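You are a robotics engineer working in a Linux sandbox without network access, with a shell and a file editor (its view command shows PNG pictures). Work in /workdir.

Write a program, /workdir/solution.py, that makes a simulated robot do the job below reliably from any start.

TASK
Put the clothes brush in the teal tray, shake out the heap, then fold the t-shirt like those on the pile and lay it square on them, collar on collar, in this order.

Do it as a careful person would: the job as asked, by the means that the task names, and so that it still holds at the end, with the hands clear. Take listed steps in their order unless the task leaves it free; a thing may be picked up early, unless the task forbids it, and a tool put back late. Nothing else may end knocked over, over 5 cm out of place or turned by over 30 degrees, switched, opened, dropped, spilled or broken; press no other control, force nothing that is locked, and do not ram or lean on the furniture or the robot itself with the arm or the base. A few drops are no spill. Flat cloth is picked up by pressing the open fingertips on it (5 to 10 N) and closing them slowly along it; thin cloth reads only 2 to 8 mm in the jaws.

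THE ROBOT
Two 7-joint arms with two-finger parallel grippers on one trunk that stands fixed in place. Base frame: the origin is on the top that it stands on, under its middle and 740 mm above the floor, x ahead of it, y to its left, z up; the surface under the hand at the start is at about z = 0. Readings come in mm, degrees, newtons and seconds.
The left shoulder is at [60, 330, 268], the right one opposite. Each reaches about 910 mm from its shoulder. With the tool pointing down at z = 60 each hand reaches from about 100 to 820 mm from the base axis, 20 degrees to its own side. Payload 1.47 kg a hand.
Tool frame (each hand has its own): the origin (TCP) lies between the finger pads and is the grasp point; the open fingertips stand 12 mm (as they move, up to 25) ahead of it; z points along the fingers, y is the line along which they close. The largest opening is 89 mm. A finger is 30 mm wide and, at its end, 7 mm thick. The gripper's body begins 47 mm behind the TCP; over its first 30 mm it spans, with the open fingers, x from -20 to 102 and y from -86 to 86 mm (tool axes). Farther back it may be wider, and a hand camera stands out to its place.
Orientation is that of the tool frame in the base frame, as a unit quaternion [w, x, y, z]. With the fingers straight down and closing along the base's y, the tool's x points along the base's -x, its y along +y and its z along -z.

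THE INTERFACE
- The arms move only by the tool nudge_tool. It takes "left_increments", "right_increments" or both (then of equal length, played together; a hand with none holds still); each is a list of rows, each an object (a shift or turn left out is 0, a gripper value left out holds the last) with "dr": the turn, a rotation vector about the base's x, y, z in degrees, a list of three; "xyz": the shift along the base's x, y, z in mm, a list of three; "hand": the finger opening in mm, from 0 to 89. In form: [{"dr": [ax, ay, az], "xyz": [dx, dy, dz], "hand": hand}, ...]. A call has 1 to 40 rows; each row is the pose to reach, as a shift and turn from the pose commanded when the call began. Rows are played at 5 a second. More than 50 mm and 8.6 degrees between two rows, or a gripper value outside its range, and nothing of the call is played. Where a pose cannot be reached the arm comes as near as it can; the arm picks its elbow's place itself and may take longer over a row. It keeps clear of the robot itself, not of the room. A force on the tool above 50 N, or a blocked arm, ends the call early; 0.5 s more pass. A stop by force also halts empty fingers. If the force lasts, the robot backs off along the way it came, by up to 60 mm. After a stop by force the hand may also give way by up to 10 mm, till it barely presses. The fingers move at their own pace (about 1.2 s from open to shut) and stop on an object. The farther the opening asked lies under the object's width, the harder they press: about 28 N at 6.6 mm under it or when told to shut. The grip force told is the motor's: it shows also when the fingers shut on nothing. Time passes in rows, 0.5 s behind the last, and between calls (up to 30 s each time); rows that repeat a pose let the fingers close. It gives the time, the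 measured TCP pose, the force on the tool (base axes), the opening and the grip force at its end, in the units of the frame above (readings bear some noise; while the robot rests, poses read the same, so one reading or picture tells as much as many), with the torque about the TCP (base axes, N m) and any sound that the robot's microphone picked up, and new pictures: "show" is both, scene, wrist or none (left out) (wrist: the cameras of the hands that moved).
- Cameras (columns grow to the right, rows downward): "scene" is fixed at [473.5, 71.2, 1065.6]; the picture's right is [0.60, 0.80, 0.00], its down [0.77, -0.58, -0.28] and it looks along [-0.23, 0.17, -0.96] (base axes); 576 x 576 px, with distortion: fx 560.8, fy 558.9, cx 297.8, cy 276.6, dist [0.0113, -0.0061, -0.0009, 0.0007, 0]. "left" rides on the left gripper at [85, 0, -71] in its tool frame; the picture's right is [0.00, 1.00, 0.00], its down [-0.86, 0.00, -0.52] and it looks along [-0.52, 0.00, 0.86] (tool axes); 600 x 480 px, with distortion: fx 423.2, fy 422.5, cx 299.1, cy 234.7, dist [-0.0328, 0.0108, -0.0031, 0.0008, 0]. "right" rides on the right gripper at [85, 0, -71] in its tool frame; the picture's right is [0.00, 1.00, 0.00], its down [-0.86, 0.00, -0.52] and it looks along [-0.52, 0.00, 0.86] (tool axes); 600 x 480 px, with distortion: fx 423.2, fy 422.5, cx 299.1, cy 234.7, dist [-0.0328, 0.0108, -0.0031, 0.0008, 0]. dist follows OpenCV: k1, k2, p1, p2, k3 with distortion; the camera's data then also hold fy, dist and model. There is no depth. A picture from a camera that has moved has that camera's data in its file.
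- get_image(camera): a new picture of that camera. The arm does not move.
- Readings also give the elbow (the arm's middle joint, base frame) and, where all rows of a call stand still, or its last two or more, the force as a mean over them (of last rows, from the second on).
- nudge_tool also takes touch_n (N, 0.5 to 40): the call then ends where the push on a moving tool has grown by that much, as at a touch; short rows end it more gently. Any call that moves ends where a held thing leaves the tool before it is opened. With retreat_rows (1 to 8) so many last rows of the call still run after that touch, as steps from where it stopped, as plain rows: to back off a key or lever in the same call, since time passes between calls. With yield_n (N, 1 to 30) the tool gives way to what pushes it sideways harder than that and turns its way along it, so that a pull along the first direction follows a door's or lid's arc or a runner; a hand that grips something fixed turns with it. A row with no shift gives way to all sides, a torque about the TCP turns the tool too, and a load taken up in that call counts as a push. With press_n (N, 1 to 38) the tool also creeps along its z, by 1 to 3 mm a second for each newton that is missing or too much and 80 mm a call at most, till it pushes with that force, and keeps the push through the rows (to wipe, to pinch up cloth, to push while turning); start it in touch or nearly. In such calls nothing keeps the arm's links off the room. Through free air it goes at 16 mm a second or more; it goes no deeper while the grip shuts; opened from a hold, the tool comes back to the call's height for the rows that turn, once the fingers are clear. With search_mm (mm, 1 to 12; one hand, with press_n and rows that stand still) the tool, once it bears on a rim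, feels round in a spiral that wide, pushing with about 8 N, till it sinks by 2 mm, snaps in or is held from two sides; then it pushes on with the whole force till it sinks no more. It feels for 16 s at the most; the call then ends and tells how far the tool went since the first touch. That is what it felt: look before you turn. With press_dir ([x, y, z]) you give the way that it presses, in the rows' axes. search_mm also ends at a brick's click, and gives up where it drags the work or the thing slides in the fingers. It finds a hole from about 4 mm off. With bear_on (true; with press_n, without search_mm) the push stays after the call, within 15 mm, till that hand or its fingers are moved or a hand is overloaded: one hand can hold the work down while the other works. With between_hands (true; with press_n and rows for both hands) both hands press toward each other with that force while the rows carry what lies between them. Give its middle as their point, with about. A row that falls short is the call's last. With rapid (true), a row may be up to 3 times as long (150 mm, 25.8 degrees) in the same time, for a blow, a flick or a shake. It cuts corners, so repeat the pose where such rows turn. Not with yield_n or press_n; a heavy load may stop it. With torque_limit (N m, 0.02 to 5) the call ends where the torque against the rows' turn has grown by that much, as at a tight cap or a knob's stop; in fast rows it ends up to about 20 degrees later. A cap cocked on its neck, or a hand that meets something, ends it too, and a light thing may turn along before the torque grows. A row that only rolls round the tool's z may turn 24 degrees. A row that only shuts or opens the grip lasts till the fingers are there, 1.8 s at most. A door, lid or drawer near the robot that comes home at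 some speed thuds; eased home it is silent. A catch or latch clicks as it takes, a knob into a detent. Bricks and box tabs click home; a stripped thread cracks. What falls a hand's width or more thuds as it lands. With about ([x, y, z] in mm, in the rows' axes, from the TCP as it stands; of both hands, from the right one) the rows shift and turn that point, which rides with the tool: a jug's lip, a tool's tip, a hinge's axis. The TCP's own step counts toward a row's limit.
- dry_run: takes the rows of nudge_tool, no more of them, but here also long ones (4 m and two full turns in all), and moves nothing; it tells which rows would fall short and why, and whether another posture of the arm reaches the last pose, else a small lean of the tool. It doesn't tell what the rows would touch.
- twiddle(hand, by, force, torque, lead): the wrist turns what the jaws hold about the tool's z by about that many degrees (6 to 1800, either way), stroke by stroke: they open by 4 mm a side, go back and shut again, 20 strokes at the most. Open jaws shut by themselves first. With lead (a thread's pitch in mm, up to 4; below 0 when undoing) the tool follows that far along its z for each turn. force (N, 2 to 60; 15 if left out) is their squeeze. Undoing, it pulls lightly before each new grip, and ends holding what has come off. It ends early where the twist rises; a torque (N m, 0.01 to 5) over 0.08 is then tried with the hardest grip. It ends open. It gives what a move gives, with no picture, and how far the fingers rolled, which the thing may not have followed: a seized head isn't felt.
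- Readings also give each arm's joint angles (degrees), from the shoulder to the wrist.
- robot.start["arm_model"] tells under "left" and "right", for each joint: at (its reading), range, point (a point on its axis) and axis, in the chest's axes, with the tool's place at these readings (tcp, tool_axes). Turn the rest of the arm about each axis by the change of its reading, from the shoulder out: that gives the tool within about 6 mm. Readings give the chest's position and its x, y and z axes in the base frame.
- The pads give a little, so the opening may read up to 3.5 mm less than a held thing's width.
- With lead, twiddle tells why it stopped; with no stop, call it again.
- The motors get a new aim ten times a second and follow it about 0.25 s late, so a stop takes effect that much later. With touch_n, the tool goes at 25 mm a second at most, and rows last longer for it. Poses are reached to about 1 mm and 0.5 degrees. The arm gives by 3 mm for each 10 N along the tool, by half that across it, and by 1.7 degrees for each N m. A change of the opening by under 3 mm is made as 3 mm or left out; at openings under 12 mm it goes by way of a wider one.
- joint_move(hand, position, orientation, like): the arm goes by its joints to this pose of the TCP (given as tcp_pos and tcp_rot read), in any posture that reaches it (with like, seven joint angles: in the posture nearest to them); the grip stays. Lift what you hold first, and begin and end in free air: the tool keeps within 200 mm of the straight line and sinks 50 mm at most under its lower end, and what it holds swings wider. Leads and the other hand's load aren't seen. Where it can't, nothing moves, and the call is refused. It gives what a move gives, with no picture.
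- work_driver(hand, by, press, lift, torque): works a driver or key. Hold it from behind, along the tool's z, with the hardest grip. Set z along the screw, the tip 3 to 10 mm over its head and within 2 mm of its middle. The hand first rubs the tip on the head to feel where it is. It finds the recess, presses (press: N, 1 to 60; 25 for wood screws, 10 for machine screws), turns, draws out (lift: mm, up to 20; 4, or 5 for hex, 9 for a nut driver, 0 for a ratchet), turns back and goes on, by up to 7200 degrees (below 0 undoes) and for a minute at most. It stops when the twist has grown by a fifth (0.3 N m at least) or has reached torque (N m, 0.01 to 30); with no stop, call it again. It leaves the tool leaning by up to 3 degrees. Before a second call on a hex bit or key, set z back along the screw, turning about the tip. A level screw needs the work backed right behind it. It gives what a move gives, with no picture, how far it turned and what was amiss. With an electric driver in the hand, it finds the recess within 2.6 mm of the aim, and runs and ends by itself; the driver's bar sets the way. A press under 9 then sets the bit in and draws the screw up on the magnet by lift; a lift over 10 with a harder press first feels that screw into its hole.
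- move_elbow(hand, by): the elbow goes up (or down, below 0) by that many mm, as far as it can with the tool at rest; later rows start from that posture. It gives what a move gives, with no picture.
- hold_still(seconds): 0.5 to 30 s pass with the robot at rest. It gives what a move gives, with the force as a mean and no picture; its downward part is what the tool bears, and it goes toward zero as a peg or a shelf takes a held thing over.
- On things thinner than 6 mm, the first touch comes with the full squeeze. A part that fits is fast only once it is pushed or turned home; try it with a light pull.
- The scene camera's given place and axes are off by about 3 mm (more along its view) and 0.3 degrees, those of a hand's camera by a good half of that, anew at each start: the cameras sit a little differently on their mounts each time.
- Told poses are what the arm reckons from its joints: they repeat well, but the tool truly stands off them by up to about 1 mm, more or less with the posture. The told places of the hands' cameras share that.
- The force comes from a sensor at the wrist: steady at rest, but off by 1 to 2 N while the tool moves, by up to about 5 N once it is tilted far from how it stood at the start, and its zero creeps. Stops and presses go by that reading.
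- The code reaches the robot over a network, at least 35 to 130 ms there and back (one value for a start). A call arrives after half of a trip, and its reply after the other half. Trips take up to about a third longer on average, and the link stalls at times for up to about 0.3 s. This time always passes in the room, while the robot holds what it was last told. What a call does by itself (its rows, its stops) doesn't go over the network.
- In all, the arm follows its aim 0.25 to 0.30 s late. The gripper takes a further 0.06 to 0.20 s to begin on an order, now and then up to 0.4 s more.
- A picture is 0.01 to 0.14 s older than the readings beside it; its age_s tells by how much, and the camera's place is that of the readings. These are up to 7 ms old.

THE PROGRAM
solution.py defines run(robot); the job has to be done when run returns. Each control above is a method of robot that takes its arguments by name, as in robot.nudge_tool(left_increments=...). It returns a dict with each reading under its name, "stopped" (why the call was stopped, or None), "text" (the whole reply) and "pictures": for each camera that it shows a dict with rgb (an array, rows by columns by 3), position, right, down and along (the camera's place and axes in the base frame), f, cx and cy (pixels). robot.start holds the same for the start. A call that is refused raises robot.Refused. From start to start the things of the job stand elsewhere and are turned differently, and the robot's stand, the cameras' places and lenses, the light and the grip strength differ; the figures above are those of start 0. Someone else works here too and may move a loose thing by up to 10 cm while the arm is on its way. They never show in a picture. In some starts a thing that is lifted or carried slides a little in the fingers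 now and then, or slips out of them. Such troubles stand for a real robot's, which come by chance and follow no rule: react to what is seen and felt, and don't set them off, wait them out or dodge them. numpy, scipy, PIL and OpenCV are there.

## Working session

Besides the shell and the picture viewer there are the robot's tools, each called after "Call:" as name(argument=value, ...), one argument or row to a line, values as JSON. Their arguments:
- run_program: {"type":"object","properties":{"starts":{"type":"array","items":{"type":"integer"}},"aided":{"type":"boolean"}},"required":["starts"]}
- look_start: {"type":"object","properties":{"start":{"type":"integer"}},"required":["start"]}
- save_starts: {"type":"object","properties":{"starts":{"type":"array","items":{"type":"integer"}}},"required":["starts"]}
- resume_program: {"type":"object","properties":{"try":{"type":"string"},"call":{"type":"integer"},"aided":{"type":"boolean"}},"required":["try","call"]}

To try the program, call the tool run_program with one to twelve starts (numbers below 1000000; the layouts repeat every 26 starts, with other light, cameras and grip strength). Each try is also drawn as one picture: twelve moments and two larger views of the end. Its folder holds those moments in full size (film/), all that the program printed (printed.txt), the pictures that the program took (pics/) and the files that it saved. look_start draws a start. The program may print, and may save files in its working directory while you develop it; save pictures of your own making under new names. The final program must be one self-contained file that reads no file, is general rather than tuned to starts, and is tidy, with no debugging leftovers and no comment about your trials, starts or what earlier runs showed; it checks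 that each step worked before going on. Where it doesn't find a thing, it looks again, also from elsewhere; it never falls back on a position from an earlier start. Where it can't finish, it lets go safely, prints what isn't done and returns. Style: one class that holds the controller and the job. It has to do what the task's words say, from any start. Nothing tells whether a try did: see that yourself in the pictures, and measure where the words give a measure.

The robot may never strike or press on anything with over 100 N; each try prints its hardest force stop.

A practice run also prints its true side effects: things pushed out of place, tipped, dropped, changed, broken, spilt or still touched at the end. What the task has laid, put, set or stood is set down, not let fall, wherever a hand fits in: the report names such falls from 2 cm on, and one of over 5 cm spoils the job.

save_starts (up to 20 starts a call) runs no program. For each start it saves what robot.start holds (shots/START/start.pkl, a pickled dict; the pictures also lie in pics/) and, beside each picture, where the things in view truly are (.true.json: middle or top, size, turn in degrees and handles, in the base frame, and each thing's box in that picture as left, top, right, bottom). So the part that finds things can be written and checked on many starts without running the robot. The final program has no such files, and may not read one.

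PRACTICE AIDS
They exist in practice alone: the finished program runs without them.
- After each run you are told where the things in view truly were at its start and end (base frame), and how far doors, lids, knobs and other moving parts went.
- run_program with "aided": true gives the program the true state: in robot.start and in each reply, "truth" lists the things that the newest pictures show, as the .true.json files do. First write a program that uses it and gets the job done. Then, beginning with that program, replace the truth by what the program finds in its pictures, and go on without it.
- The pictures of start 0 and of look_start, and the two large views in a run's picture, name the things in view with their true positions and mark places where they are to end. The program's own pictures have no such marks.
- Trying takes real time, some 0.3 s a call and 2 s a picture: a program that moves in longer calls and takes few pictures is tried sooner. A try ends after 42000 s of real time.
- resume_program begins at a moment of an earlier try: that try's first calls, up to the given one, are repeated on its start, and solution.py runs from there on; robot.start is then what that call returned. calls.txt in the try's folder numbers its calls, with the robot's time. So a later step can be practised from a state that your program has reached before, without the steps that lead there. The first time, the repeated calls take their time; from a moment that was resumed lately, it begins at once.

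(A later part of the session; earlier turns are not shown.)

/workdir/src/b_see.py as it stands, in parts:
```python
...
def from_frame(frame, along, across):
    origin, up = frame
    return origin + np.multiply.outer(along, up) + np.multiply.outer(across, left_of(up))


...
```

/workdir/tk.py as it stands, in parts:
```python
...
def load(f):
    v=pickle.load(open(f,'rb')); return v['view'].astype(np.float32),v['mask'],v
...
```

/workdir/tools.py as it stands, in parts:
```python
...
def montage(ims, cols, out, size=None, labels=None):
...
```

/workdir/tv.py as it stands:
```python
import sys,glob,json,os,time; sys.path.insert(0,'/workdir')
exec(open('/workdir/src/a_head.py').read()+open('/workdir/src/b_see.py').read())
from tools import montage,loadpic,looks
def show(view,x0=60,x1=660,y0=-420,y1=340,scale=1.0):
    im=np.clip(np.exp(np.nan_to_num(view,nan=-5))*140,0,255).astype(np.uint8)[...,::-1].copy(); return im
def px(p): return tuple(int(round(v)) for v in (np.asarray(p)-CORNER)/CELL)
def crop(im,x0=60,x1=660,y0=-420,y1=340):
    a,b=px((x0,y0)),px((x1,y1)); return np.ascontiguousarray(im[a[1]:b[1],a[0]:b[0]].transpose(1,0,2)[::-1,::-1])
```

Call:
run_program(
  starts=[8,12,14,16,10,15,18,20,17,25,24,19],
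)

```text
start 8: the program ran to its end; ended at 256 s after 98 calls; force stops 0; side effects: none; picture: runs/009_start8/film.png
truly, at the start (base frame, mm): clothes brush middle [470.0, 274.0, 15.0], turned 89.0 degrees; teal tray top [456.0, 645.0, 4.0], turned 82.0 degrees; orange t-shirt middle [432.0, 29.0, 37.0], its own corners (two of the hem, then the upper outer ends) [[349.0, 38.0, 2.0], [440.0, 55.0, 2.0], [450.0, -73.0, 1.0], [375.0, 103.0, 1.0]], the middle of its top edge [528.0, -35.0, 2.0], 17% lying open; folded orange t-shirt middle [396.0, 442.0, 40.0], turned 97.0 degrees; folded orange t-shirt middle [395.0, 434.0, 19.0], turned 94.0 degrees; shirt board middle [398.0, 442.0, 5.0], turned 96.0 degrees; teal tray middle [456.0, 645.0, 10.0], turned 82.0 degrees
truly, at the end (base frame, mm): clothes brush middle [457.0, 641.0, 19.0], turned 82.0 degrees; teal tray top [456.0, 645.0, 4.0], turned 82.0 degrees; orange t-shirt middle [425.0, 449.0, 61.0], its own corners (two of the hem, then the upper outer ends) [[353.0, 358.0, 85.0], [298.0, 501.0, 67.0], [365.0, 518.0, 61.0], [448.0, 475.0, 56.0]], the middle of its top edge [315.0, 437.0, 56.0], 31% lying open; folded orange t-shirt middle [396.0, 442.0, 40.0], turned 97.0 degrees

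start 12: the program ran to its end; ended at 154 s after 58 calls; force stops 0; side effects: none; picture: runs/009_start12/film.png
truly, at the start (base frame, mm): clothes brush middle [515.0, 268.0, 15.0], turned 86.0 degrees; teal tray top [423.0, 642.0, 4.0], turned 91.0 degrees; orange t-shirt middle [438.0, 11.0, 37.0], its own corners (two of the hem, then the upper outer ends) [[521.0, 2.0, 2.0], [430.0, -15.0, 2.0], [420.0, 113.0, 1.0], [495.0, -63.0, 1.0]], the middle of its top edge [342.0, 75.0, 2.0], 17% lying open; folded orange t-shirt middle [398.0, 441.0, 40.0], turned 85.0 degrees; folded orange t-shirt middle [400.0, 442.0, 19.0], turned 83.0 degrees; shirt board middle [400.0, 439.0, 5.0], turned 84.0 degrees; teal tray middle [423.0, 642.0, 10.0], turned 91.0 degrees; yellow duster middle [118.0, 658.0, 22.0], its own corners [[-4.0, 639.0, 21.0], [58.0, 664.0, 0.0], [226.0, 642.0, 2.0], [251.0, 664.0, 25.0]], 20% lying open
truly, at the end (base frame, mm): clothes brush middle [423.0, 641.0, 19.0], turned 90.0 degrees; teal tray top [423.0, 642.0, 4.0], turned 91.0 degrees; orange t-shirt middle [365.0, -32.0, 5.0], its own corners (two of the hem, then the upper outer ends) [[106.0, -175.0, 5.0], [116.0, 63.0, 15.0], [496.0, -39.0, 10.0], [500.0, -124.0, 14.0]], the middle of its top edge [585.0, -16.0, 2.0], 74% lying open; folded orange t-shirt middle [398.0, 441.0, 40.0], turned 85.0 degrees; folded orange t-shirt middle [400.0, 442.0, 19.0], turned 83.0 degrees; shirt board middle [400.0, 439.0, 5.0], turned 84.0 degrees
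Not done: a move ended early: out of reach

start 14: the program ran to its end; ended at 57 s after 25 calls; force stops 1, the hardest at 50 N; side effects: tj shirt is still touched; picture: runs/009_start14/film.png
truly, at the start (base frame, mm): clothes brush middle [463.0, 263.0, 15.0], turned 73.0 degrees; teal tray top [401.0, 636.0, 4.0], turned 93.0 degrees; orange t-shirt middle [441.0, 43.0, 38.0], its own corners (two of the hem, then the upper outer ends) [[417.0, 99.0, 4.0], [460.0, 57.0, 2.0], [427.0, -77.0, 1.0], [371.0, 48.0, 1.0]], the middle of its top edge [438.0, 18.0, 68.0], 16% lying open; yellow duster middle [118.0, 658.0, 22.0], its own corners [[-4.0, 639.0, 21.0], [58.0, 664.0, 0.0], [226.0, 642.0, 2.0], [251.0, 664.0, 25.0]], 20% lying open; teal tray middle [401.0, 636.0, 10.0], turned 93.0 degrees
truly, at the end (base frame, mm): clothes brush middle [400.0, 635.0, 19.0], turned 93.0 degrees; teal tray top [401.0, 636.0, 4.0], turned 93.0 degrees; orange t-shirt middle [384.0, -336.0, 86.0], its own corners (two of the hem, then the upper outer ends) [[390.0, -196.0, 8.0], [383.0, -247.0, 3.0], [352.0, -406.0, 11.0], [348.0, -252.0, 5.0]], the middle of its top edge [343.0, -385.0, 154.0], 13% lying open
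Not done: a move ended early: out of reach
exception

start 16: the program ran to its end; ended at 223 s after 87 calls; force stops 0; side effects: none; picture: runs/009_start16/film.png
truly, at the start (base frame, mm): clothes brush middle [463.0, 247.0, 15.0], turned 83.0 degrees; teal tray top [432.0, 650.0, 4.0], turned 83.0 degrees; orange t-shirt middle [441.0, 43.0, 38.0], its own corners (two of the hem, then the upper outer ends) [[417.0, 99.0, 4.0], [460.0, 57.0, 2.0], [427.0, -77.0, 1.0], [371.0, 48.0, 1.0]], the middle of its top edge [438.0, 18.0, 68.0], 16% lying open; folded orange t-shirt middle [428.0, 441.0, 40.0], turned 98.0 degrees; folded orange t-shirt middle [428.0, 432.0, 19.0], turned 96.0 degrees; shirt board middle [431.0, 441.0, 5.0], turned 97.0 degrees; teal tray middle [432.0, 650.0, 10.0], turned 83.0 degrees; yellow duster middle [118.0, 658.0, 22.0], its own corners [[-4.0, 639.0, 21.0], [58.0, 664.0, 0.0], [226.0, 642.0, 2.0], [251.0, 664.0, 25.0]], 20% lying open
truly, at the end (base frame, mm): clothes brush middle [431.0, 646.0, 19.0], turned 83.0 degrees; teal tray top [432.0, 650.0, 4.0], turned 83.0 degrees; orange t-shirt middle [456.0, 450.0, 63.0], its own corners (two of the hem, then the upper outer ends) [[344.0, 389.0, 81.0], [326.0, 474.0, 68.0], [418.0, 456.0, 71.0], [442.0, 455.0, 74.0]], the middle of its top edge [346.0, 428.0, 61.0], 28% lying open; folded orange t-shirt middle [428.0, 441.0, 40.0], turned 98.0 degrees

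start 10: the program ran to its end; ended at 194 s after 79 calls; force stops 0; side effects: none; picture: runs/009_start10/film.png
truly, at the start (base frame, mm): clothes brush middle [463.0, 252.0, 15.0], turned 84.0 degrees; teal tray top [355.0, 632.0, 4.0], turned 89.0 degrees; orange t-shirt middle [429.0, -3.0, 38.0], its own corners (two of the hem, then the upper outer ends) [[453.0, -59.0, 4.0], [410.0, -17.0, 2.0], [443.0, 117.0, 1.0], [499.0, -8.0, 1.0]], the middle of its top edge [432.0, 22.0, 68.0], 16% lying open; folded orange t-shirt middle [390.0, 442.0, 40.0], turned 87.0 degrees; folded orange t-shirt middle [393.0, 441.0, 19.0], turned 85.0 degrees; shirt board middle [392.0, 440.0, 5.0], turned 86.0 degrees; teal tray middle [355.0, 632.0, 10.0], turned 89.0 degrees
truly, at the end (base frame, mm): clothes brush middle [354.0, 631.0, 19.0], turned 90.0 degrees; orange t-shirt middle [404.0, 445.0, 64.0], its own corners (two of the hem, then the upper outer ends) [[315.0, 382.0, 71.0], [299.0, 548.0, 67.0], [345.0, 505.0, 58.0], [348.0, 394.0, 69.0]], the middle of its top edge [292.0, 449.0, 54.0], 29% lying open; folded orange t-shirt middle [390.0, 442.0, 40.0], turned 87.0 degrees

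start 15: the program ran to its end; ended at 101 s after 41 calls; force stops 0; side effects: none; picture: runs/009_start15/film.png
truly, at the start (base frame, mm): clothes brush middle [541.0, 263.0, 15.0], turned 91.0 degrees; teal tray top [433.0, 628.0, 4.0], turned 78.0 degrees; orange t-shirt middle [438.0, 11.0, 37.0], its own corners (two of the hem, then the upper outer ends) [[521.0, 2.0, 2.0], [430.0, -15.0, 2.0], [420.0, 113.0, 1.0], [495.0, -63.0, 1.0]], the middle of its top edge [342.0, 75.0, 2.0], 17% lying open; folded orange t-shirt middle [364.0, 436.0, 40.0], turned 90.0 degrees; folded orange t-shirt middle [367.0, 434.0, 19.0], turned 87.0 degrees; shirt board middle [367.0, 435.0, 5.0], turned 88.0 degrees; teal tray middle [433.0, 628.0, 10.0], turned 78.0 degrees
truly, at the end (base frame, mm): clothes brush middle [435.0, 626.0, 19.0], turned 77.0 degrees; teal tray top [433.0, 628.0, 4.0], turned 78.0 degrees; orange t-shirt middle [288.0, 47.0, 9.0], its own corners (two of the hem, then the upper outer ends) [[224.0, -254.0, 2.0], [410.0, -39.0, 7.0], [142.0, 248.0, 16.0], [500.0, 27.0, 8.0]], the middle of its top edge [294.0, 221.0, 19.0], 47% lying open; folded orange t-shirt middle [364.0, 436.0, 40.0], turned 90.0 degrees; folded orange t-shirt middle [367.0, 434.0, 19.0], turned 87.0 degrees; shirt board middle [367.0, 435.0, 5.0], turned 88.0 degrees
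Not done: a move ended early: out of reach
exception

start 18: the program ran to its end; ended at 246 s after 94 calls; force stops 0; side effects: none; picture: runs/009_start18/film.png
truly, at the start (base frame, mm): clothes brush middle [513.0, 250.0, 15.0], turned 88.0 degrees; teal tray top [407.0, 638.0, 4.0], turned 94.0 degrees; orange t-shirt middle [432.0, 29.0, 37.0], its own corners (two of the hem, then the upper outer ends) [[349.0, 38.0, 2.0], [440.0, 55.0, 2.0], [450.0, -73.0, 1.0], [375.0, 103.0, 1.0]], the middle of its top edge [528.0, -35.0, 2.0], 17% lying open; folded orange t-shirt middle [388.0, 442.0, 40.0], turned 87.0 degrees; folded orange t-shirt middle [391.0, 442.0, 19.0], turned 84.0 degrees; shirt board middle [391.0, 441.0, 5.0], turned 86.0 degrees; teal tray middle [407.0, 638.0, 10.0], turned 94.0 degrees
truly, at the end (base frame, mm): clothes brush middle [407.0, 639.0, 19.0], turned 94.0 degrees; teal tray top [407.0, 638.0, 4.0], turned 94.0 degrees; orange t-shirt middle [414.0, 440.0, 62.0], its own corners (two of the hem, then the upper outer ends) [[298.0, 397.0, 75.0], [298.0, 509.0, 76.0], [402.0, 451.0, 74.0], [420.0, 447.0, 71.0]], the middle of its top edge [306.0, 441.0, 66.0], 29% lying open; folded orange t-shirt middle [388.0, 442.0, 40.0], turned 87.0 degrees

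start 20: the program ran to its end; ended at 239 s after 92 calls; force stops 0; side effects: none; picture: runs/009_start20/film.png
truly, at the start (base frame, mm): clothes brush middle [439.0, 250.0, 15.0], turned 82.0 degrees; teal tray top [480.0, 647.0, 4.0], turned 79.0 degrees; orange t-shirt middle [429.0, -3.0, 38.0], its own corners (two of the hem, then the upper outer ends) [[453.0, -59.0, 4.0], [410.0, -17.0, 2.0], [443.0, 117.0, 1.0], [499.0, -8.0, 1.0]], the middle of its top edge [432.0, 22.0, 68.0], 16% lying open; folded orange t-shirt middle [352.0, 444.0, 40.0], turned 96.0 degrees; folded orange t-shirt middle [351.0, 437.0, 19.0], turned 93.0 degrees; shirt board middle [354.0, 444.0, 5.0], turned 95.0 degrees; teal tray middle [480.0, 647.0, 10.0], turned 79.0 degrees; yellow duster middle [118.0, 658.0, 22.0], its own corners [[-4.0, 639.0, 21.0], [58.0, 664.0, 0.0], [226.0, 642.0, 2.0], [251.0, 664.0, 25.0]], 20% lying open
truly, at the end (base frame, mm): clothes brush middle [481.0, 649.0, 19.0], turned 79.0 degrees; teal tray top [480.0, 647.0, 4.0], turned 79.0 degrees; orange t-shirt middle [395.0, 430.0, 67.0], its own corners (two of the hem, then the upper outer ends) [[261.0, 382.0, 61.0], [433.0, 340.0, 10.0], [396.0, 558.0, 25.0], [375.0, 432.0, 56.0]], the middle of its top edge [275.0, 443.0, 52.0], 27% lying open; folded orange t-shirt middle [351.0, 444.0, 40.0], turned 96.0 degrees

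start 17: the program ran to its end; ended at 136 s after 52 calls; force stops 0; side effects: none; picture: runs/009_start17/film.png
truly, at the start (base frame, mm): clothes brush middle [453.0, 259.0, 15.0], turned 88.0 degrees; teal tray top [489.0, 636.0, 4.0], turned 90.0 degrees; orange t-shirt middle [438.0, 11.0, 37.0], its own corners (two of the hem, then the upper outer ends) [[521.0, 2.0, 2.0], [430.0, -15.0, 2.0], [420.0, 113.0, 1.0], [495.0, -63.0, 1.0]], the middle of its top edge [342.0, 75.0, 2.0], 17% lying open; folded orange t-shirt middle [377.0, 453.0, 40.0], turned 91.0 degrees; folded orange t-shirt middle [379.0, 450.0, 19.0], turned 88.0 degrees; shirt board middle [379.0, 452.0, 5.0], turned 89.0 degrees; teal tray middle [489.0, 636.0, 10.0], turned 90.0 degrees; yellow duster middle [118.0, 658.0, 22.0], its own corners [[-4.0, 639.0, 21.0], [58.0, 664.0, 0.0], [226.0, 642.0, 2.0], [251.0, 664.0, 25.0]], 20% lying open
truly, at the end (base frame, mm): clothes brush middle [489.0, 635.0, 19.0], turned 90.0 degrees; teal tray top [489.0, 636.0, 4.0], turned 90.0 degrees; orange t-shirt middle [413.0, -43.0, 21.0], its own corners (two of the hem, then the upper outer ends) [[412.0, -20.0, 1.0], [469.0, -76.0, 5.0], [318.0, 60.0, 9.0], [446.0, -78.0, 5.0]], the middle of its top edge [292.0, -67.0, 2.0], 23% lying open

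start 25: the program ran to its end; ended at 195 s after 77 calls; force stops 0; side effects: none; picture: runs/009_start25/film.png
truly, at the start (base frame, mm): clothes brush middle [461.0, 262.0, 15.0], turned 86.0 degrees; teal tray top [407.0, 635.0, 4.0], turned 97.0 degrees; orange t-shirt middle [429.0, -3.0, 38.0], its own corners (two of the hem, then the upper outer ends) [[453.0, -59.0, 4.0], [410.0, -17.0, 2.0], [443.0, 117.0, 1.0], [499.0, -8.0, 1.0]], the middle of its top edge [432.0, 22.0, 68.0], 16% lying open; folded orange t-shirt middle [402.0, 434.0, 40.0], turned 89.0 degrees; folded orange t-shirt middle [404.0, 431.0, 19.0], turned 87.0 degrees; shirt board middle [404.0, 433.0, 5.0], turned 88.0 degrees; teal tray middle [407.0, 635.0, 10.0], turned 97.0 degrees
truly, at the end (base frame, mm): clothes brush middle [408.0, 634.0, 19.0], turned 97.0 degrees; teal tray top [407.0, 635.0, 4.0], turned 97.0 degrees; orange t-shirt middle [423.0, 439.0, 64.0], its own corners (two of the hem, then the upper outer ends) [[313.0, 371.0, 54.0], [311.0, 503.0, 55.0], [377.0, 452.0, 78.0], [364.0, 427.0, 69.0]], the middle of its top edge [306.0, 439.0, 52.0], 28% lying open; folded orange t-shirt middle [402.0, 434.0, 40.0], turned 89.0 degrees

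start 24: the program ran to its end; ended at 216 s after 85 calls; force stops 0; side effects: none; picture: runs/009_start24/film.png
truly, at the start (base frame, mm): clothes brush middle [433.0, 247.0, 15.0], turned 115.0 degrees; teal tray top [434.0, 631.0, 4.0], turned 91.0 degrees; orange t-shirt middle [429.0, -3.0, 38.0], its own corners (two of the hem, then the upper outer ends) [[453.0, -59.0, 4.0], [410.0, -17.0, 2.0], [443.0, 117.0, 1.0], [499.0, -8.0, 1.0]], the middle of its top edge [432.0, 22.0, 68.0], 16% lying open; folded orange t-shirt middle [385.0, 445.0, 40.0], turned 87.0 degrees; folded orange t-shirt middle [388.0, 444.0, 19.0], turned 84.0 degrees; shirt board middle [387.0, 443.0, 5.0], turned 85.0 degrees; teal tray middle [434.0, 631.0, 10.0], turned 91.0 degrees
truly, at the end (base frame, mm): clothes brush middle [435.0, 630.0, 19.0], turned 90.0 degrees; teal tray top [434.0, 631.0, 4.0], turned 91.0 degrees; orange t-shirt middle [413.0, 446.0, 61.0], its own corners (two of the hem, then the upper outer ends) [[286.0, 409.0, 68.0], [300.0, 524.0, 70.0], [410.0, 456.0, 70.0], [393.0, 458.0, 65.0]], the middle of its top edge [302.0, 449.0, 57.0], 30% lying open; folded orange t-shirt middle [385.0, 445.0, 40.0], turned 87.0 degrees

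start 19: the program ran to its end; ended at 90 s after 40 calls; force stops 0; side effects: none; picture: runs/009_start19/film.png
truly, at the start (base frame, mm): clothes brush middle [479.0, 265.0, 15.0], turned 116.0 degrees; teal tray top [429.0, 645.0, 4.0], turned 89.0 degrees; orange t-shirt middle [432.0, 29.0, 37.0], its own corners (two of the hem, then the upper outer ends) [[349.0, 38.0, 2.0], [440.0, 55.0, 2.0], [450.0, -73.0, 1.0], [375.0, 103.0, 1.0]], the middle of its top edge [528.0, -35.0, 2.0], 17% lying open; folded orange t-shirt middle [345.0, 454.0, 40.0], turned 91.0 degrees; folded orange t-shirt middle [348.0, 450.0, 19.0], turned 89.0 degrees; shirt board middle [348.0, 453.0, 5.0], turned 90.0 degrees; teal tray middle [429.0, 645.0, 10.0], turned 89.0 degrees; yellow duster middle [118.0, 658.0, 22.0], its own corners [[-4.0, 639.0, 21.0], [58.0, 664.0, 0.0], [226.0, 642.0, 2.0], [251.0, 664.0, 25.0]], 20% lying open
truly, at the end (base frame, mm): clothes brush middle [429.0, 646.0, 19.0], turned 90.0 degrees; orange t-shirt middle [432.0, 29.0, 37.0], its own corners (two of the hem, then the upper outer ends) [[349.0, 38.0, 2.0], [440.0, 55.0, 2.0], [450.0, -73.0, 1.0], [375.0, 103.0, 1.0]], the middle of its top edge [528.0, -35.0, 2.0], 17% lying open; folded orange t-shirt middle [345.0, 454.0, 40.0], turned 91.0 degrees; folded orange t-shirt middle [348.0, 450.0, 19.0], turned 89.0 degrees; shirt board middle [348.0, 453.0, 5.0], turned 90.0 degrees
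Not done: the brush is not in the tray
```

```bash
cd /workdir && for s in 8 12 14 16 10 15 18 20 17 25 24 19; do echo "== $s"; grep -E "variant|trouble|state|open\?|timeout|Error|plan|scooped|lifted|tucked" runs/009_start$s/log.txt | sed 's/ | l .*o\([0-9.]*\) Fz.* r .*o\([0-9.]*\) Fz.*/ o \1 \2/; s/ o 8[89].* 8[89].*//' | cut -c1-150; done
```

```text
== 8
#0 0/0 variant 195 roll 0 40 0
#15 31/116 state v01 side 297.0 ([359,-60] [0.99,0.1])
#35 91/3423 state v04 shoulders 137.0 ([351,-189] [-0.28,0.96])
#35 91/3423 open? 1 (117 116 129) 2.8
#55 150/5945 state v07 hem 21.0 ([364,-128] [-0.78,0.63])
#55 150/5945 open? 0 (19 192 322) 0.5
#62 169/6301 state v08 hem -6.0 ([390,203] [0.04,-1])
#62 169/6301 open? 0 (5 17 17) 0.0
#69 192/6618 state v09 shoulders 18.0 ([179,-4] [1,0.03])
#69 192/6618 open? 0 (7 5 10) 0.0
#82 231/7169 plan 244.6 [482,476] 425.0 -4.9 87.6 612.0 64.9
#85 238/7308 scooped o 7.7 8.0
#87 242/7457 lifted o 7.0 6.7
== 12
#0 0/0 variant 150 roll 0 54 15
#15 30/105 state v01 hem 290.0 ([399,-82] [0.91,0.41])
#35 85/3230 state v04 shoulders 39.0 ([-63,105] [0.97,-0.26])
#35 85/3230 open? 0 (280 246 31) 4.0
#43 109/4009 state v05 hem -7.0 ([562,-8] [-1,0.03])
#43 109/4009 open? 1 (5 7 12) 0.6
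#50 132/4612 state v06 shoulders 12.0 ([116,-1] [1,-0.05])
#50 132/4612 open? 0 (6 6 4) 0.2
#56 150/4982 trouble a move ended early: out of reach o 39.5 39.5
== 14
#0 0/0 variant 150 const 0 40 0
#15 34/124 state v01 side 263.0 ([757,247] [-0.48,-0.88])
#19 50/1175 trouble a move ended early: stopped in row 15 (right hand): the force on the tool passed its limit at 50 N (the readings are from after th
#22 55/1528 trouble a move ended early: out of reach o 88.4 7.9
    raise RuntimeError(f"a move ended early: {ended}")
RuntimeError: a move ended early: stopped in row 15 (right hand): the force on the tool passed its limit at 50 N (the readings are from after the stop
    raise RuntimeError(f"a move ended early: {ended}")
RuntimeError: a move ended early: out of reach
    try: variant(j,n); j.run()
    raise RuntimeError(f"a move ended early: {ended}")
RuntimeError: a move ended early: out of reach
== 16
#0 0/0 variant 195 roll 0 54 15
#15 31/116 state v01 side 261.0 ([804,182] [-0.61,-0.79])
#34 87/2696 state v04 shoulders 12.0 ([143,145] [0.74,-0.67])
#34 87/2696 open? 0 (231 202 4) 0.0
#41 109/3333 state v05 hem -4.0 ([583,13] [-1,-0.04])
#41 109/3333 open? 1 (6 6 16) 0.5
#49 133/4015 state v06 hem 15.0 ([167,-2] [1,-0.01])
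#49 133/4015 open? 0 (3 3 16) 0.1
#57 157/4590 state v07 hem 20.0 ([174,4] [1,0.02])
#57 157/4590 open? 0 (6 5 14) 0.0
#71 198/5629 plan 242.8 [473,471] 428.1 -6.3 77.9 610.0 52.7
#74 204/5838 scooped o 8.4 6.8
#76 208/5993 lifted o 7.6 5.3
== 10
#0 0/0 variant 150 roll 1 40 0
#15 30/112 state v01 side 291.0 ([401,117] [0.95,-0.31])
#35 88/2797 state v04 shoulders 13.0 ([112,-151] [0.7,0.72])
#35 88/2797 open? 1 (243 217 5) 2.0
#42 107/3357 state v05 hem 35.0 ([393,191] [0,-1])
#42 107/3357 open? 0 (25 24 7) 0.0
#50 130/4009 state v06 shoulders 10.0 ([124,-1] [1,-0.03])
#50 130/4009 open? 0 (4 11 2) 0.0
#63 170/5027 plan 248.3 [470,472] 280.3 -4.0 84.4 608.0 46
#66 176/5250 scooped o 8.8 8.8
#68 179/5451 lifted o 7.9 7.9
== 15
#0 0/0 variant 150 roll 0 54 0
#15 30/107 state v01 hem 271.0 ([412,-83] [0.87,0.5])
#35 88/3739 state v04 shoulders 27.0 ([122,-222] [0.36,0.93])
#35 88/3739 open? 0 (250 246 19) 2.0
#37 94/3766 trouble a move ended early: out of reach o 39.5 40.0
#39 99/3788 trouble a move ended early: out of reach
    raise RuntimeError(f"a move ended early: {ended}")
RuntimeError: a move ended early: out of reach
    raise RuntimeError(f"a move ended early: {ended}")
RuntimeError: a move ended early: out of reach
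    try: variant(j,n); j.run()
    raise RuntimeError(f"a move ended early: {ended}")
RuntimeError: a move ended early: out of reach
== 18
#0 0/0 variant 195 roll 0 40 0
#15 30/108 state v01 shoulders 103.0 ([807,19] [-1,0.08])
#36 88/2807 state v04 shoulders 20.0 ([128,144] [0.81,-0.59])
#36 88/2807 open? 0 (222 194 12) 0.7
#43 110/3543 state v05 hem -10.0 ([571,17] [-1,-0.05])
#43 110/3543 open? 1 (3 7 5) 0.4
#50 133/4161 state v06 hem 15.0 ([171,1] [1,0])
#50 133/4161 open? 0 (3 3 17) 0.0
#57 156/4709 state v07 hem 18.0 ([168,1] [1,-0.01])
#57 156/4709 open? 0 (5 3 16) 0.0
#65 180/5370 state v08 shoulders 18.0 ([173,0] [1,-0.04])
#65 180/5370 open? 0 (5 4 10) 0.0
#78 220/6266 plan 238.4 [468,465] 425.6 -0.8 86.4 606.0 52.0
#81 227/6432 scooped o 6.7 7.7
#83 230/6538 lifted o 6.4 6.7
== 20
#0 0/0 variant 150 const 0 54 0
#9 19/60 trouble a move ended early: stopped in row 3 (left hand): the held thing left the tool; the commanded pose is now the measured one o 24.9 88.
#22 44/168 state v01 side 273.0 ([408,132] [0.9,-0.43])
#40 100/3034 state v04 shoulders 25.0 ([56,157] [0.77,-0.64])
#40 100/3034 open? 0 (252 225 17) 3.5
#47 123/3820 state v05 side 51.0 ([556,-26] [-0.98,0.21])
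#47 123/3820 open? 0 (67 67 63) 1.0
#56 151/4645 state v06 hem 5.0 ([356,-230] [-0.02,1])
#56 151/4645 open? 0 (10 26 15) 0.0
#63 174/5298 state v07 shoulders 14.0 ([112,-2] [1,0.04])
#63 174/5298 open? 0 (5 10 6) 0.0
#76 213/6146 plan 236.2 [471,469] 436 0.1 85.5 610.0 52.0
#79 220/6268 scooped o 2.9 4.3
#81 223/6384 lifted o 2.3 4.1
== 17
#0 0/0 variant 150 roll 0 40 0
#15 30/110 state v01 hem 278.0 ([399,-82] [0.91,0.41])
#35 88/3466 state v04 shoulders 29.0 ([133,-194] [0.46,0.89])
#35 88/3467 open? 0 (257 238 21) 3.9
#44 114/4374 state v05 shoulders 47.0 ([549,28] [-0.99,-0.12])
#44 114/4374 open? 1 (47 12 14) 1.0
#46 124/4601 trouble the cloth is not in the fingers o 2.9 0.0
#52 136/5041 state v06 side 202.0 ([322,89] [0.93,-0.36])
#52 136/5041 open? 0 (209 215 234) 0.8
timeout
== 25
#0 0/0 variant 150 roll 1 54 0
#15 29/106 state v01 side 272.0 ([408,132] [0.9,-0.43])
#33 84/2648 state v04 shoulders 13.0 ([127,161] [0.78,-0.63])
#33 84/2648 open? 0 (241 214 5) 0.1
#40 106/3271 state v05 hem -8.0 ([574,12] [-1,-0.04])
#40 106/3271 open? 1 (4 6 14) 0.4
#48 130/3966 state v06 shoulders 20.0 ([127,5] [1,-0.01])
#48 130/3966 open? 0 (7 6 12) 0.0
#61 171/5064 plan 244.2 [498,479] 276.2 -4.8 78.7 612.0 46
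#64 176/5264 scooped o 9.2 8.0
#66 180/5442 lifted o 8.4 6.8
== 24
#0 0/0 variant 195 roll 0 40 15
#9 18/54 trouble the brush is not in the fingers o 59.7 88.8
#22 42/156 state v01 side 270.0 ([408,132] [0.9,-0.43])
#41 100/2969 state v04 shoulders 13.0 ([130,159] [0.76,-0.65])
#41 100/2969 open? 0 (226 198 5) 0.1
#48 123/3730 state v05 hem -4.0 ([572,13] [-1,-0.05])
#48 123/3730 open? 1 (6 3 11) 0.5
#56 147/4364 state v06 shoulders 22.0 ([170,-3] [1,0])
#56 147/4364 open? 0 (7 7 14) 0.0
#69 188/5499 plan 243.7 [472,476] 431.8 -3.9 86.1 610.0 52.3
#72 195/5742 scooped o 7.5 7.2
#74 199/5913 lifted o 6.9 6.3
== 19
#0 0/0 variant 195 roll 0 54 0
#18 37/135 trouble the brush has moved o 70.0 88.8
#23 49/184 trouble the brush has moved o 70.0 88.8
#28 61/237 trouble the brush has moved o 70.0 88.8
#33 73/291 trouble the brush has moved o 70.0 88.8
#38 86/351 trouble the brush has moved o 70.0 88.8
#38 86/351 trouble the brush is not in the tray o 70.0 88.8
```

```bash
cd /workdir && python3 sv.py tmp/m.png 4 1.25 'final' runs/009_start*
```

```text
7
```

View /workdir/tmp/m.png

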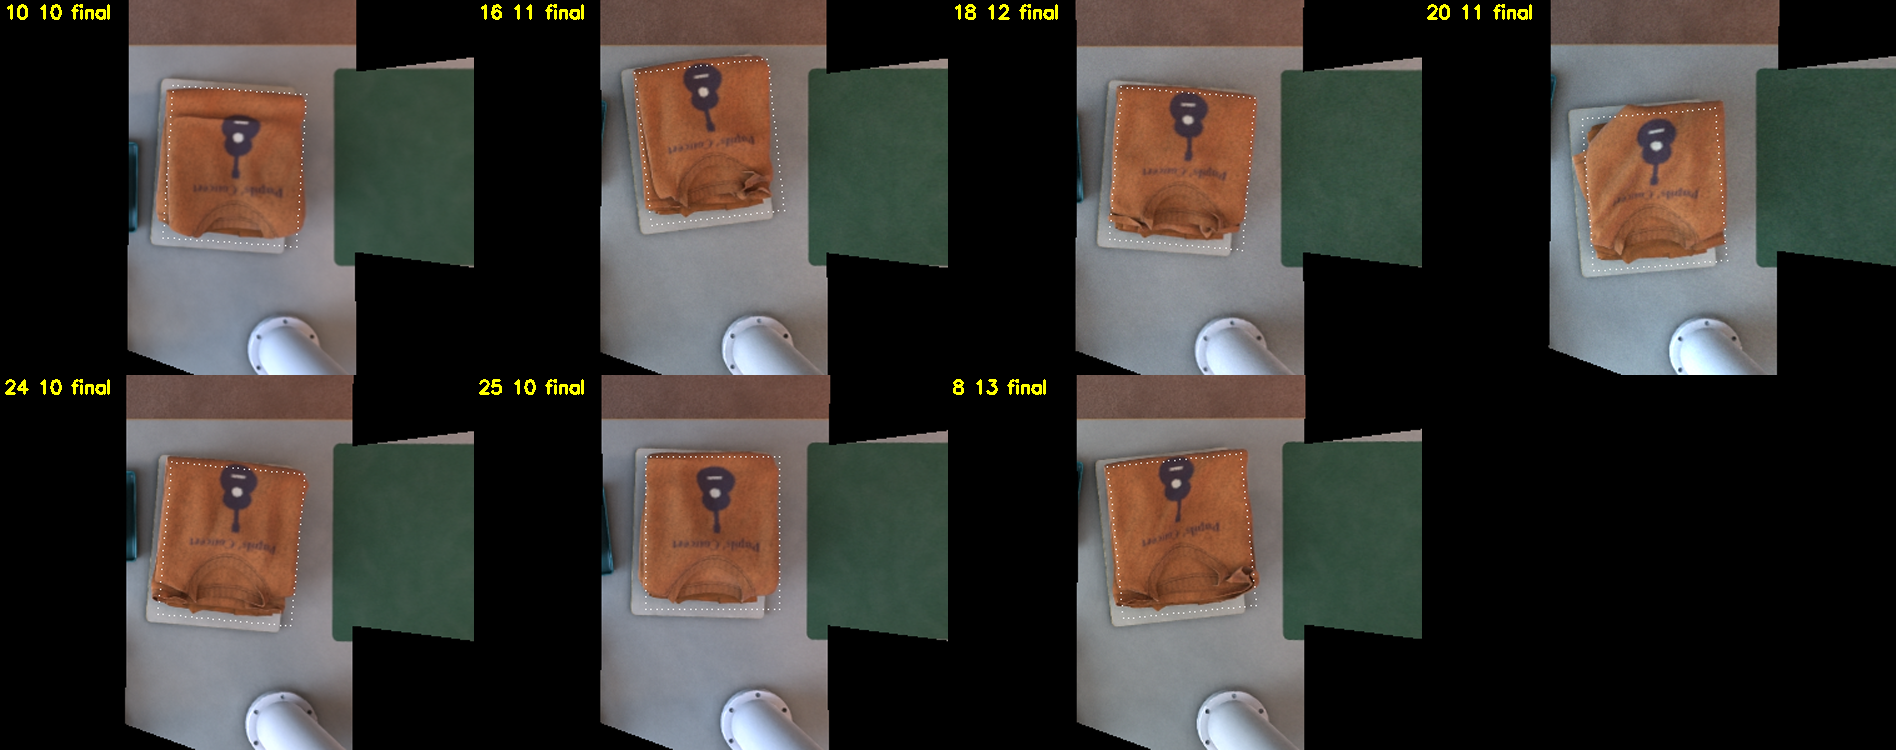

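```bash
cd /workdir
cp -r src src_v2; python3 - <<'E'
import glob,cv2
from tools import montage
ims=[];lab=[]
for s in (25,10,18,24,16,8):
    f=sorted(glob.glob(f'runs/009_start{s}/pics/*_left.png'))[-1]; im=cv2.imread(f); im=cv2.convertScaleAbs(im,alpha=1.4)
    ims.append(cv2.resize(im[60:420,110:500],None,fx=1.6,fy=1.6,interpolation=cv2.INTER_CUBIC)); lab.append(s)
montage(ims,3,'tmp/m.png',labels=lab)
E
```

```text
(no output)
```

View /workdir/runs/009_start25/film.png

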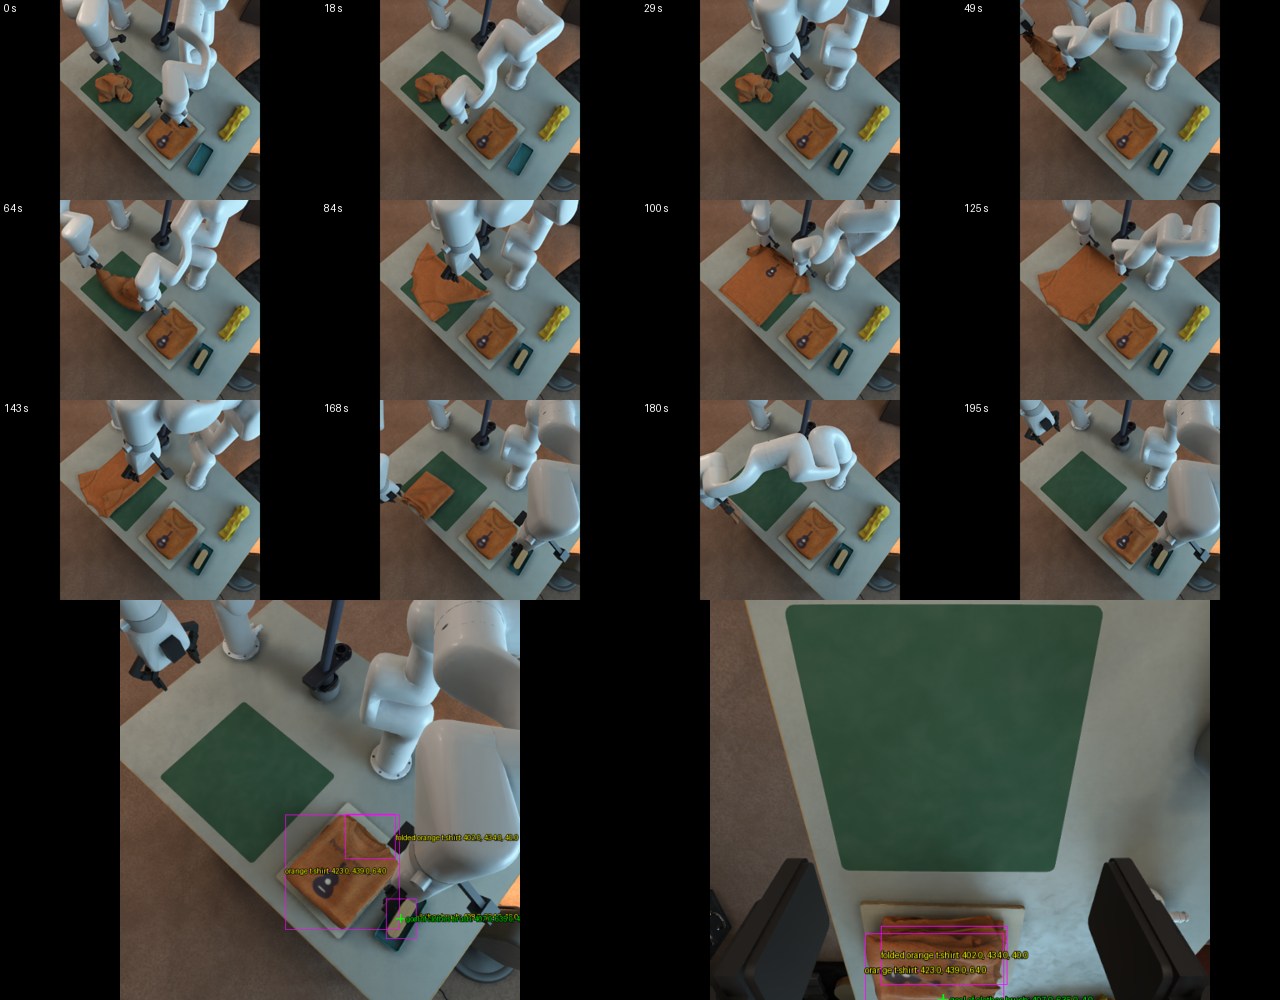

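View /workdir/tmp/m.png

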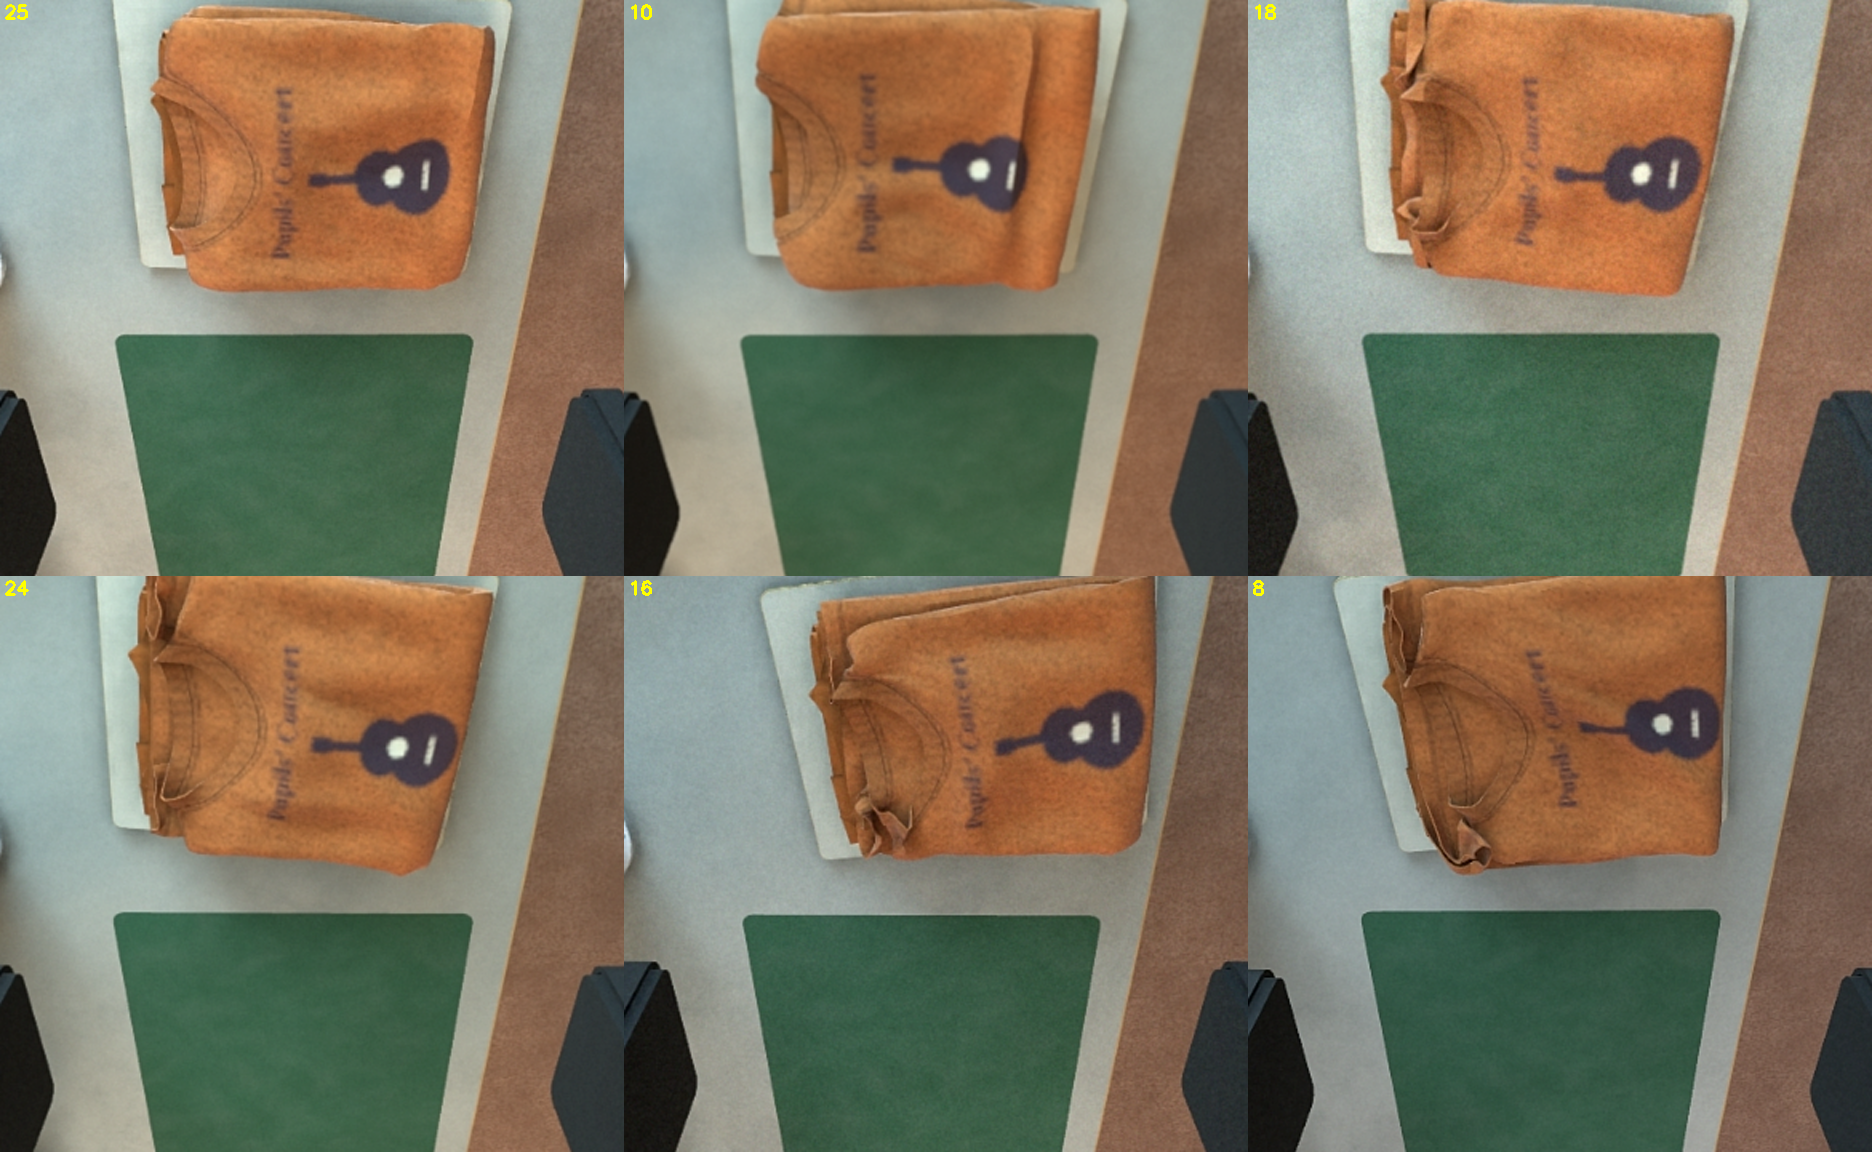

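```bash
cd /workdir && python3 - <<'E'
from tv import *
import pickle
ims=[];lab=[]
for s in (25,10,18,24,16,8,20):
    fs=sorted(glob.glob(f'runs/009_start{s}/v*.pkl')); V=[pickle.load(open(f,'rb')) for f in fs]
    k=max(i for i,v in enumerate(V) if v['what']=='state')
    for v in V[k:-1]:
        im=show(v['view'].astype(np.float32)); fr=[r for r in v['rest'] if isinstance(r,tuple)][0]
        P=[from_frame(fr,a,b*107) for a,b in ((470,1),(470,-1),(0,-1),(0,1))]
        for a,b in zip(P,P[1:]+P[:1]):
            for t in np.linspace(0,1,25):
                q=px(a+(b-a)*t)
                if q[0]<im.shape[1]: im[q[1],q[0]]=255
        im=crop(im,x0=90,x1=670,y0=-280,y1=280) if v['what']=='state' else crop(im,x0=90,x1=670,y0=-280,y1=280)
        ims.append(cv2.resize(im,None,fx=.85*1,fy=.85,interpolation=cv2.INTER_AREA) if 0 else im); lab.append(f'{s} {v["what"]}')
n=len(ims); order=[c*4+r for r in range(4) for c in range(n//4)]
montage([ims[i] for i in order],n//4,'tmp/m.png',labels=[lab[i] for i in order]); print(n)
E
```

```text
28
```

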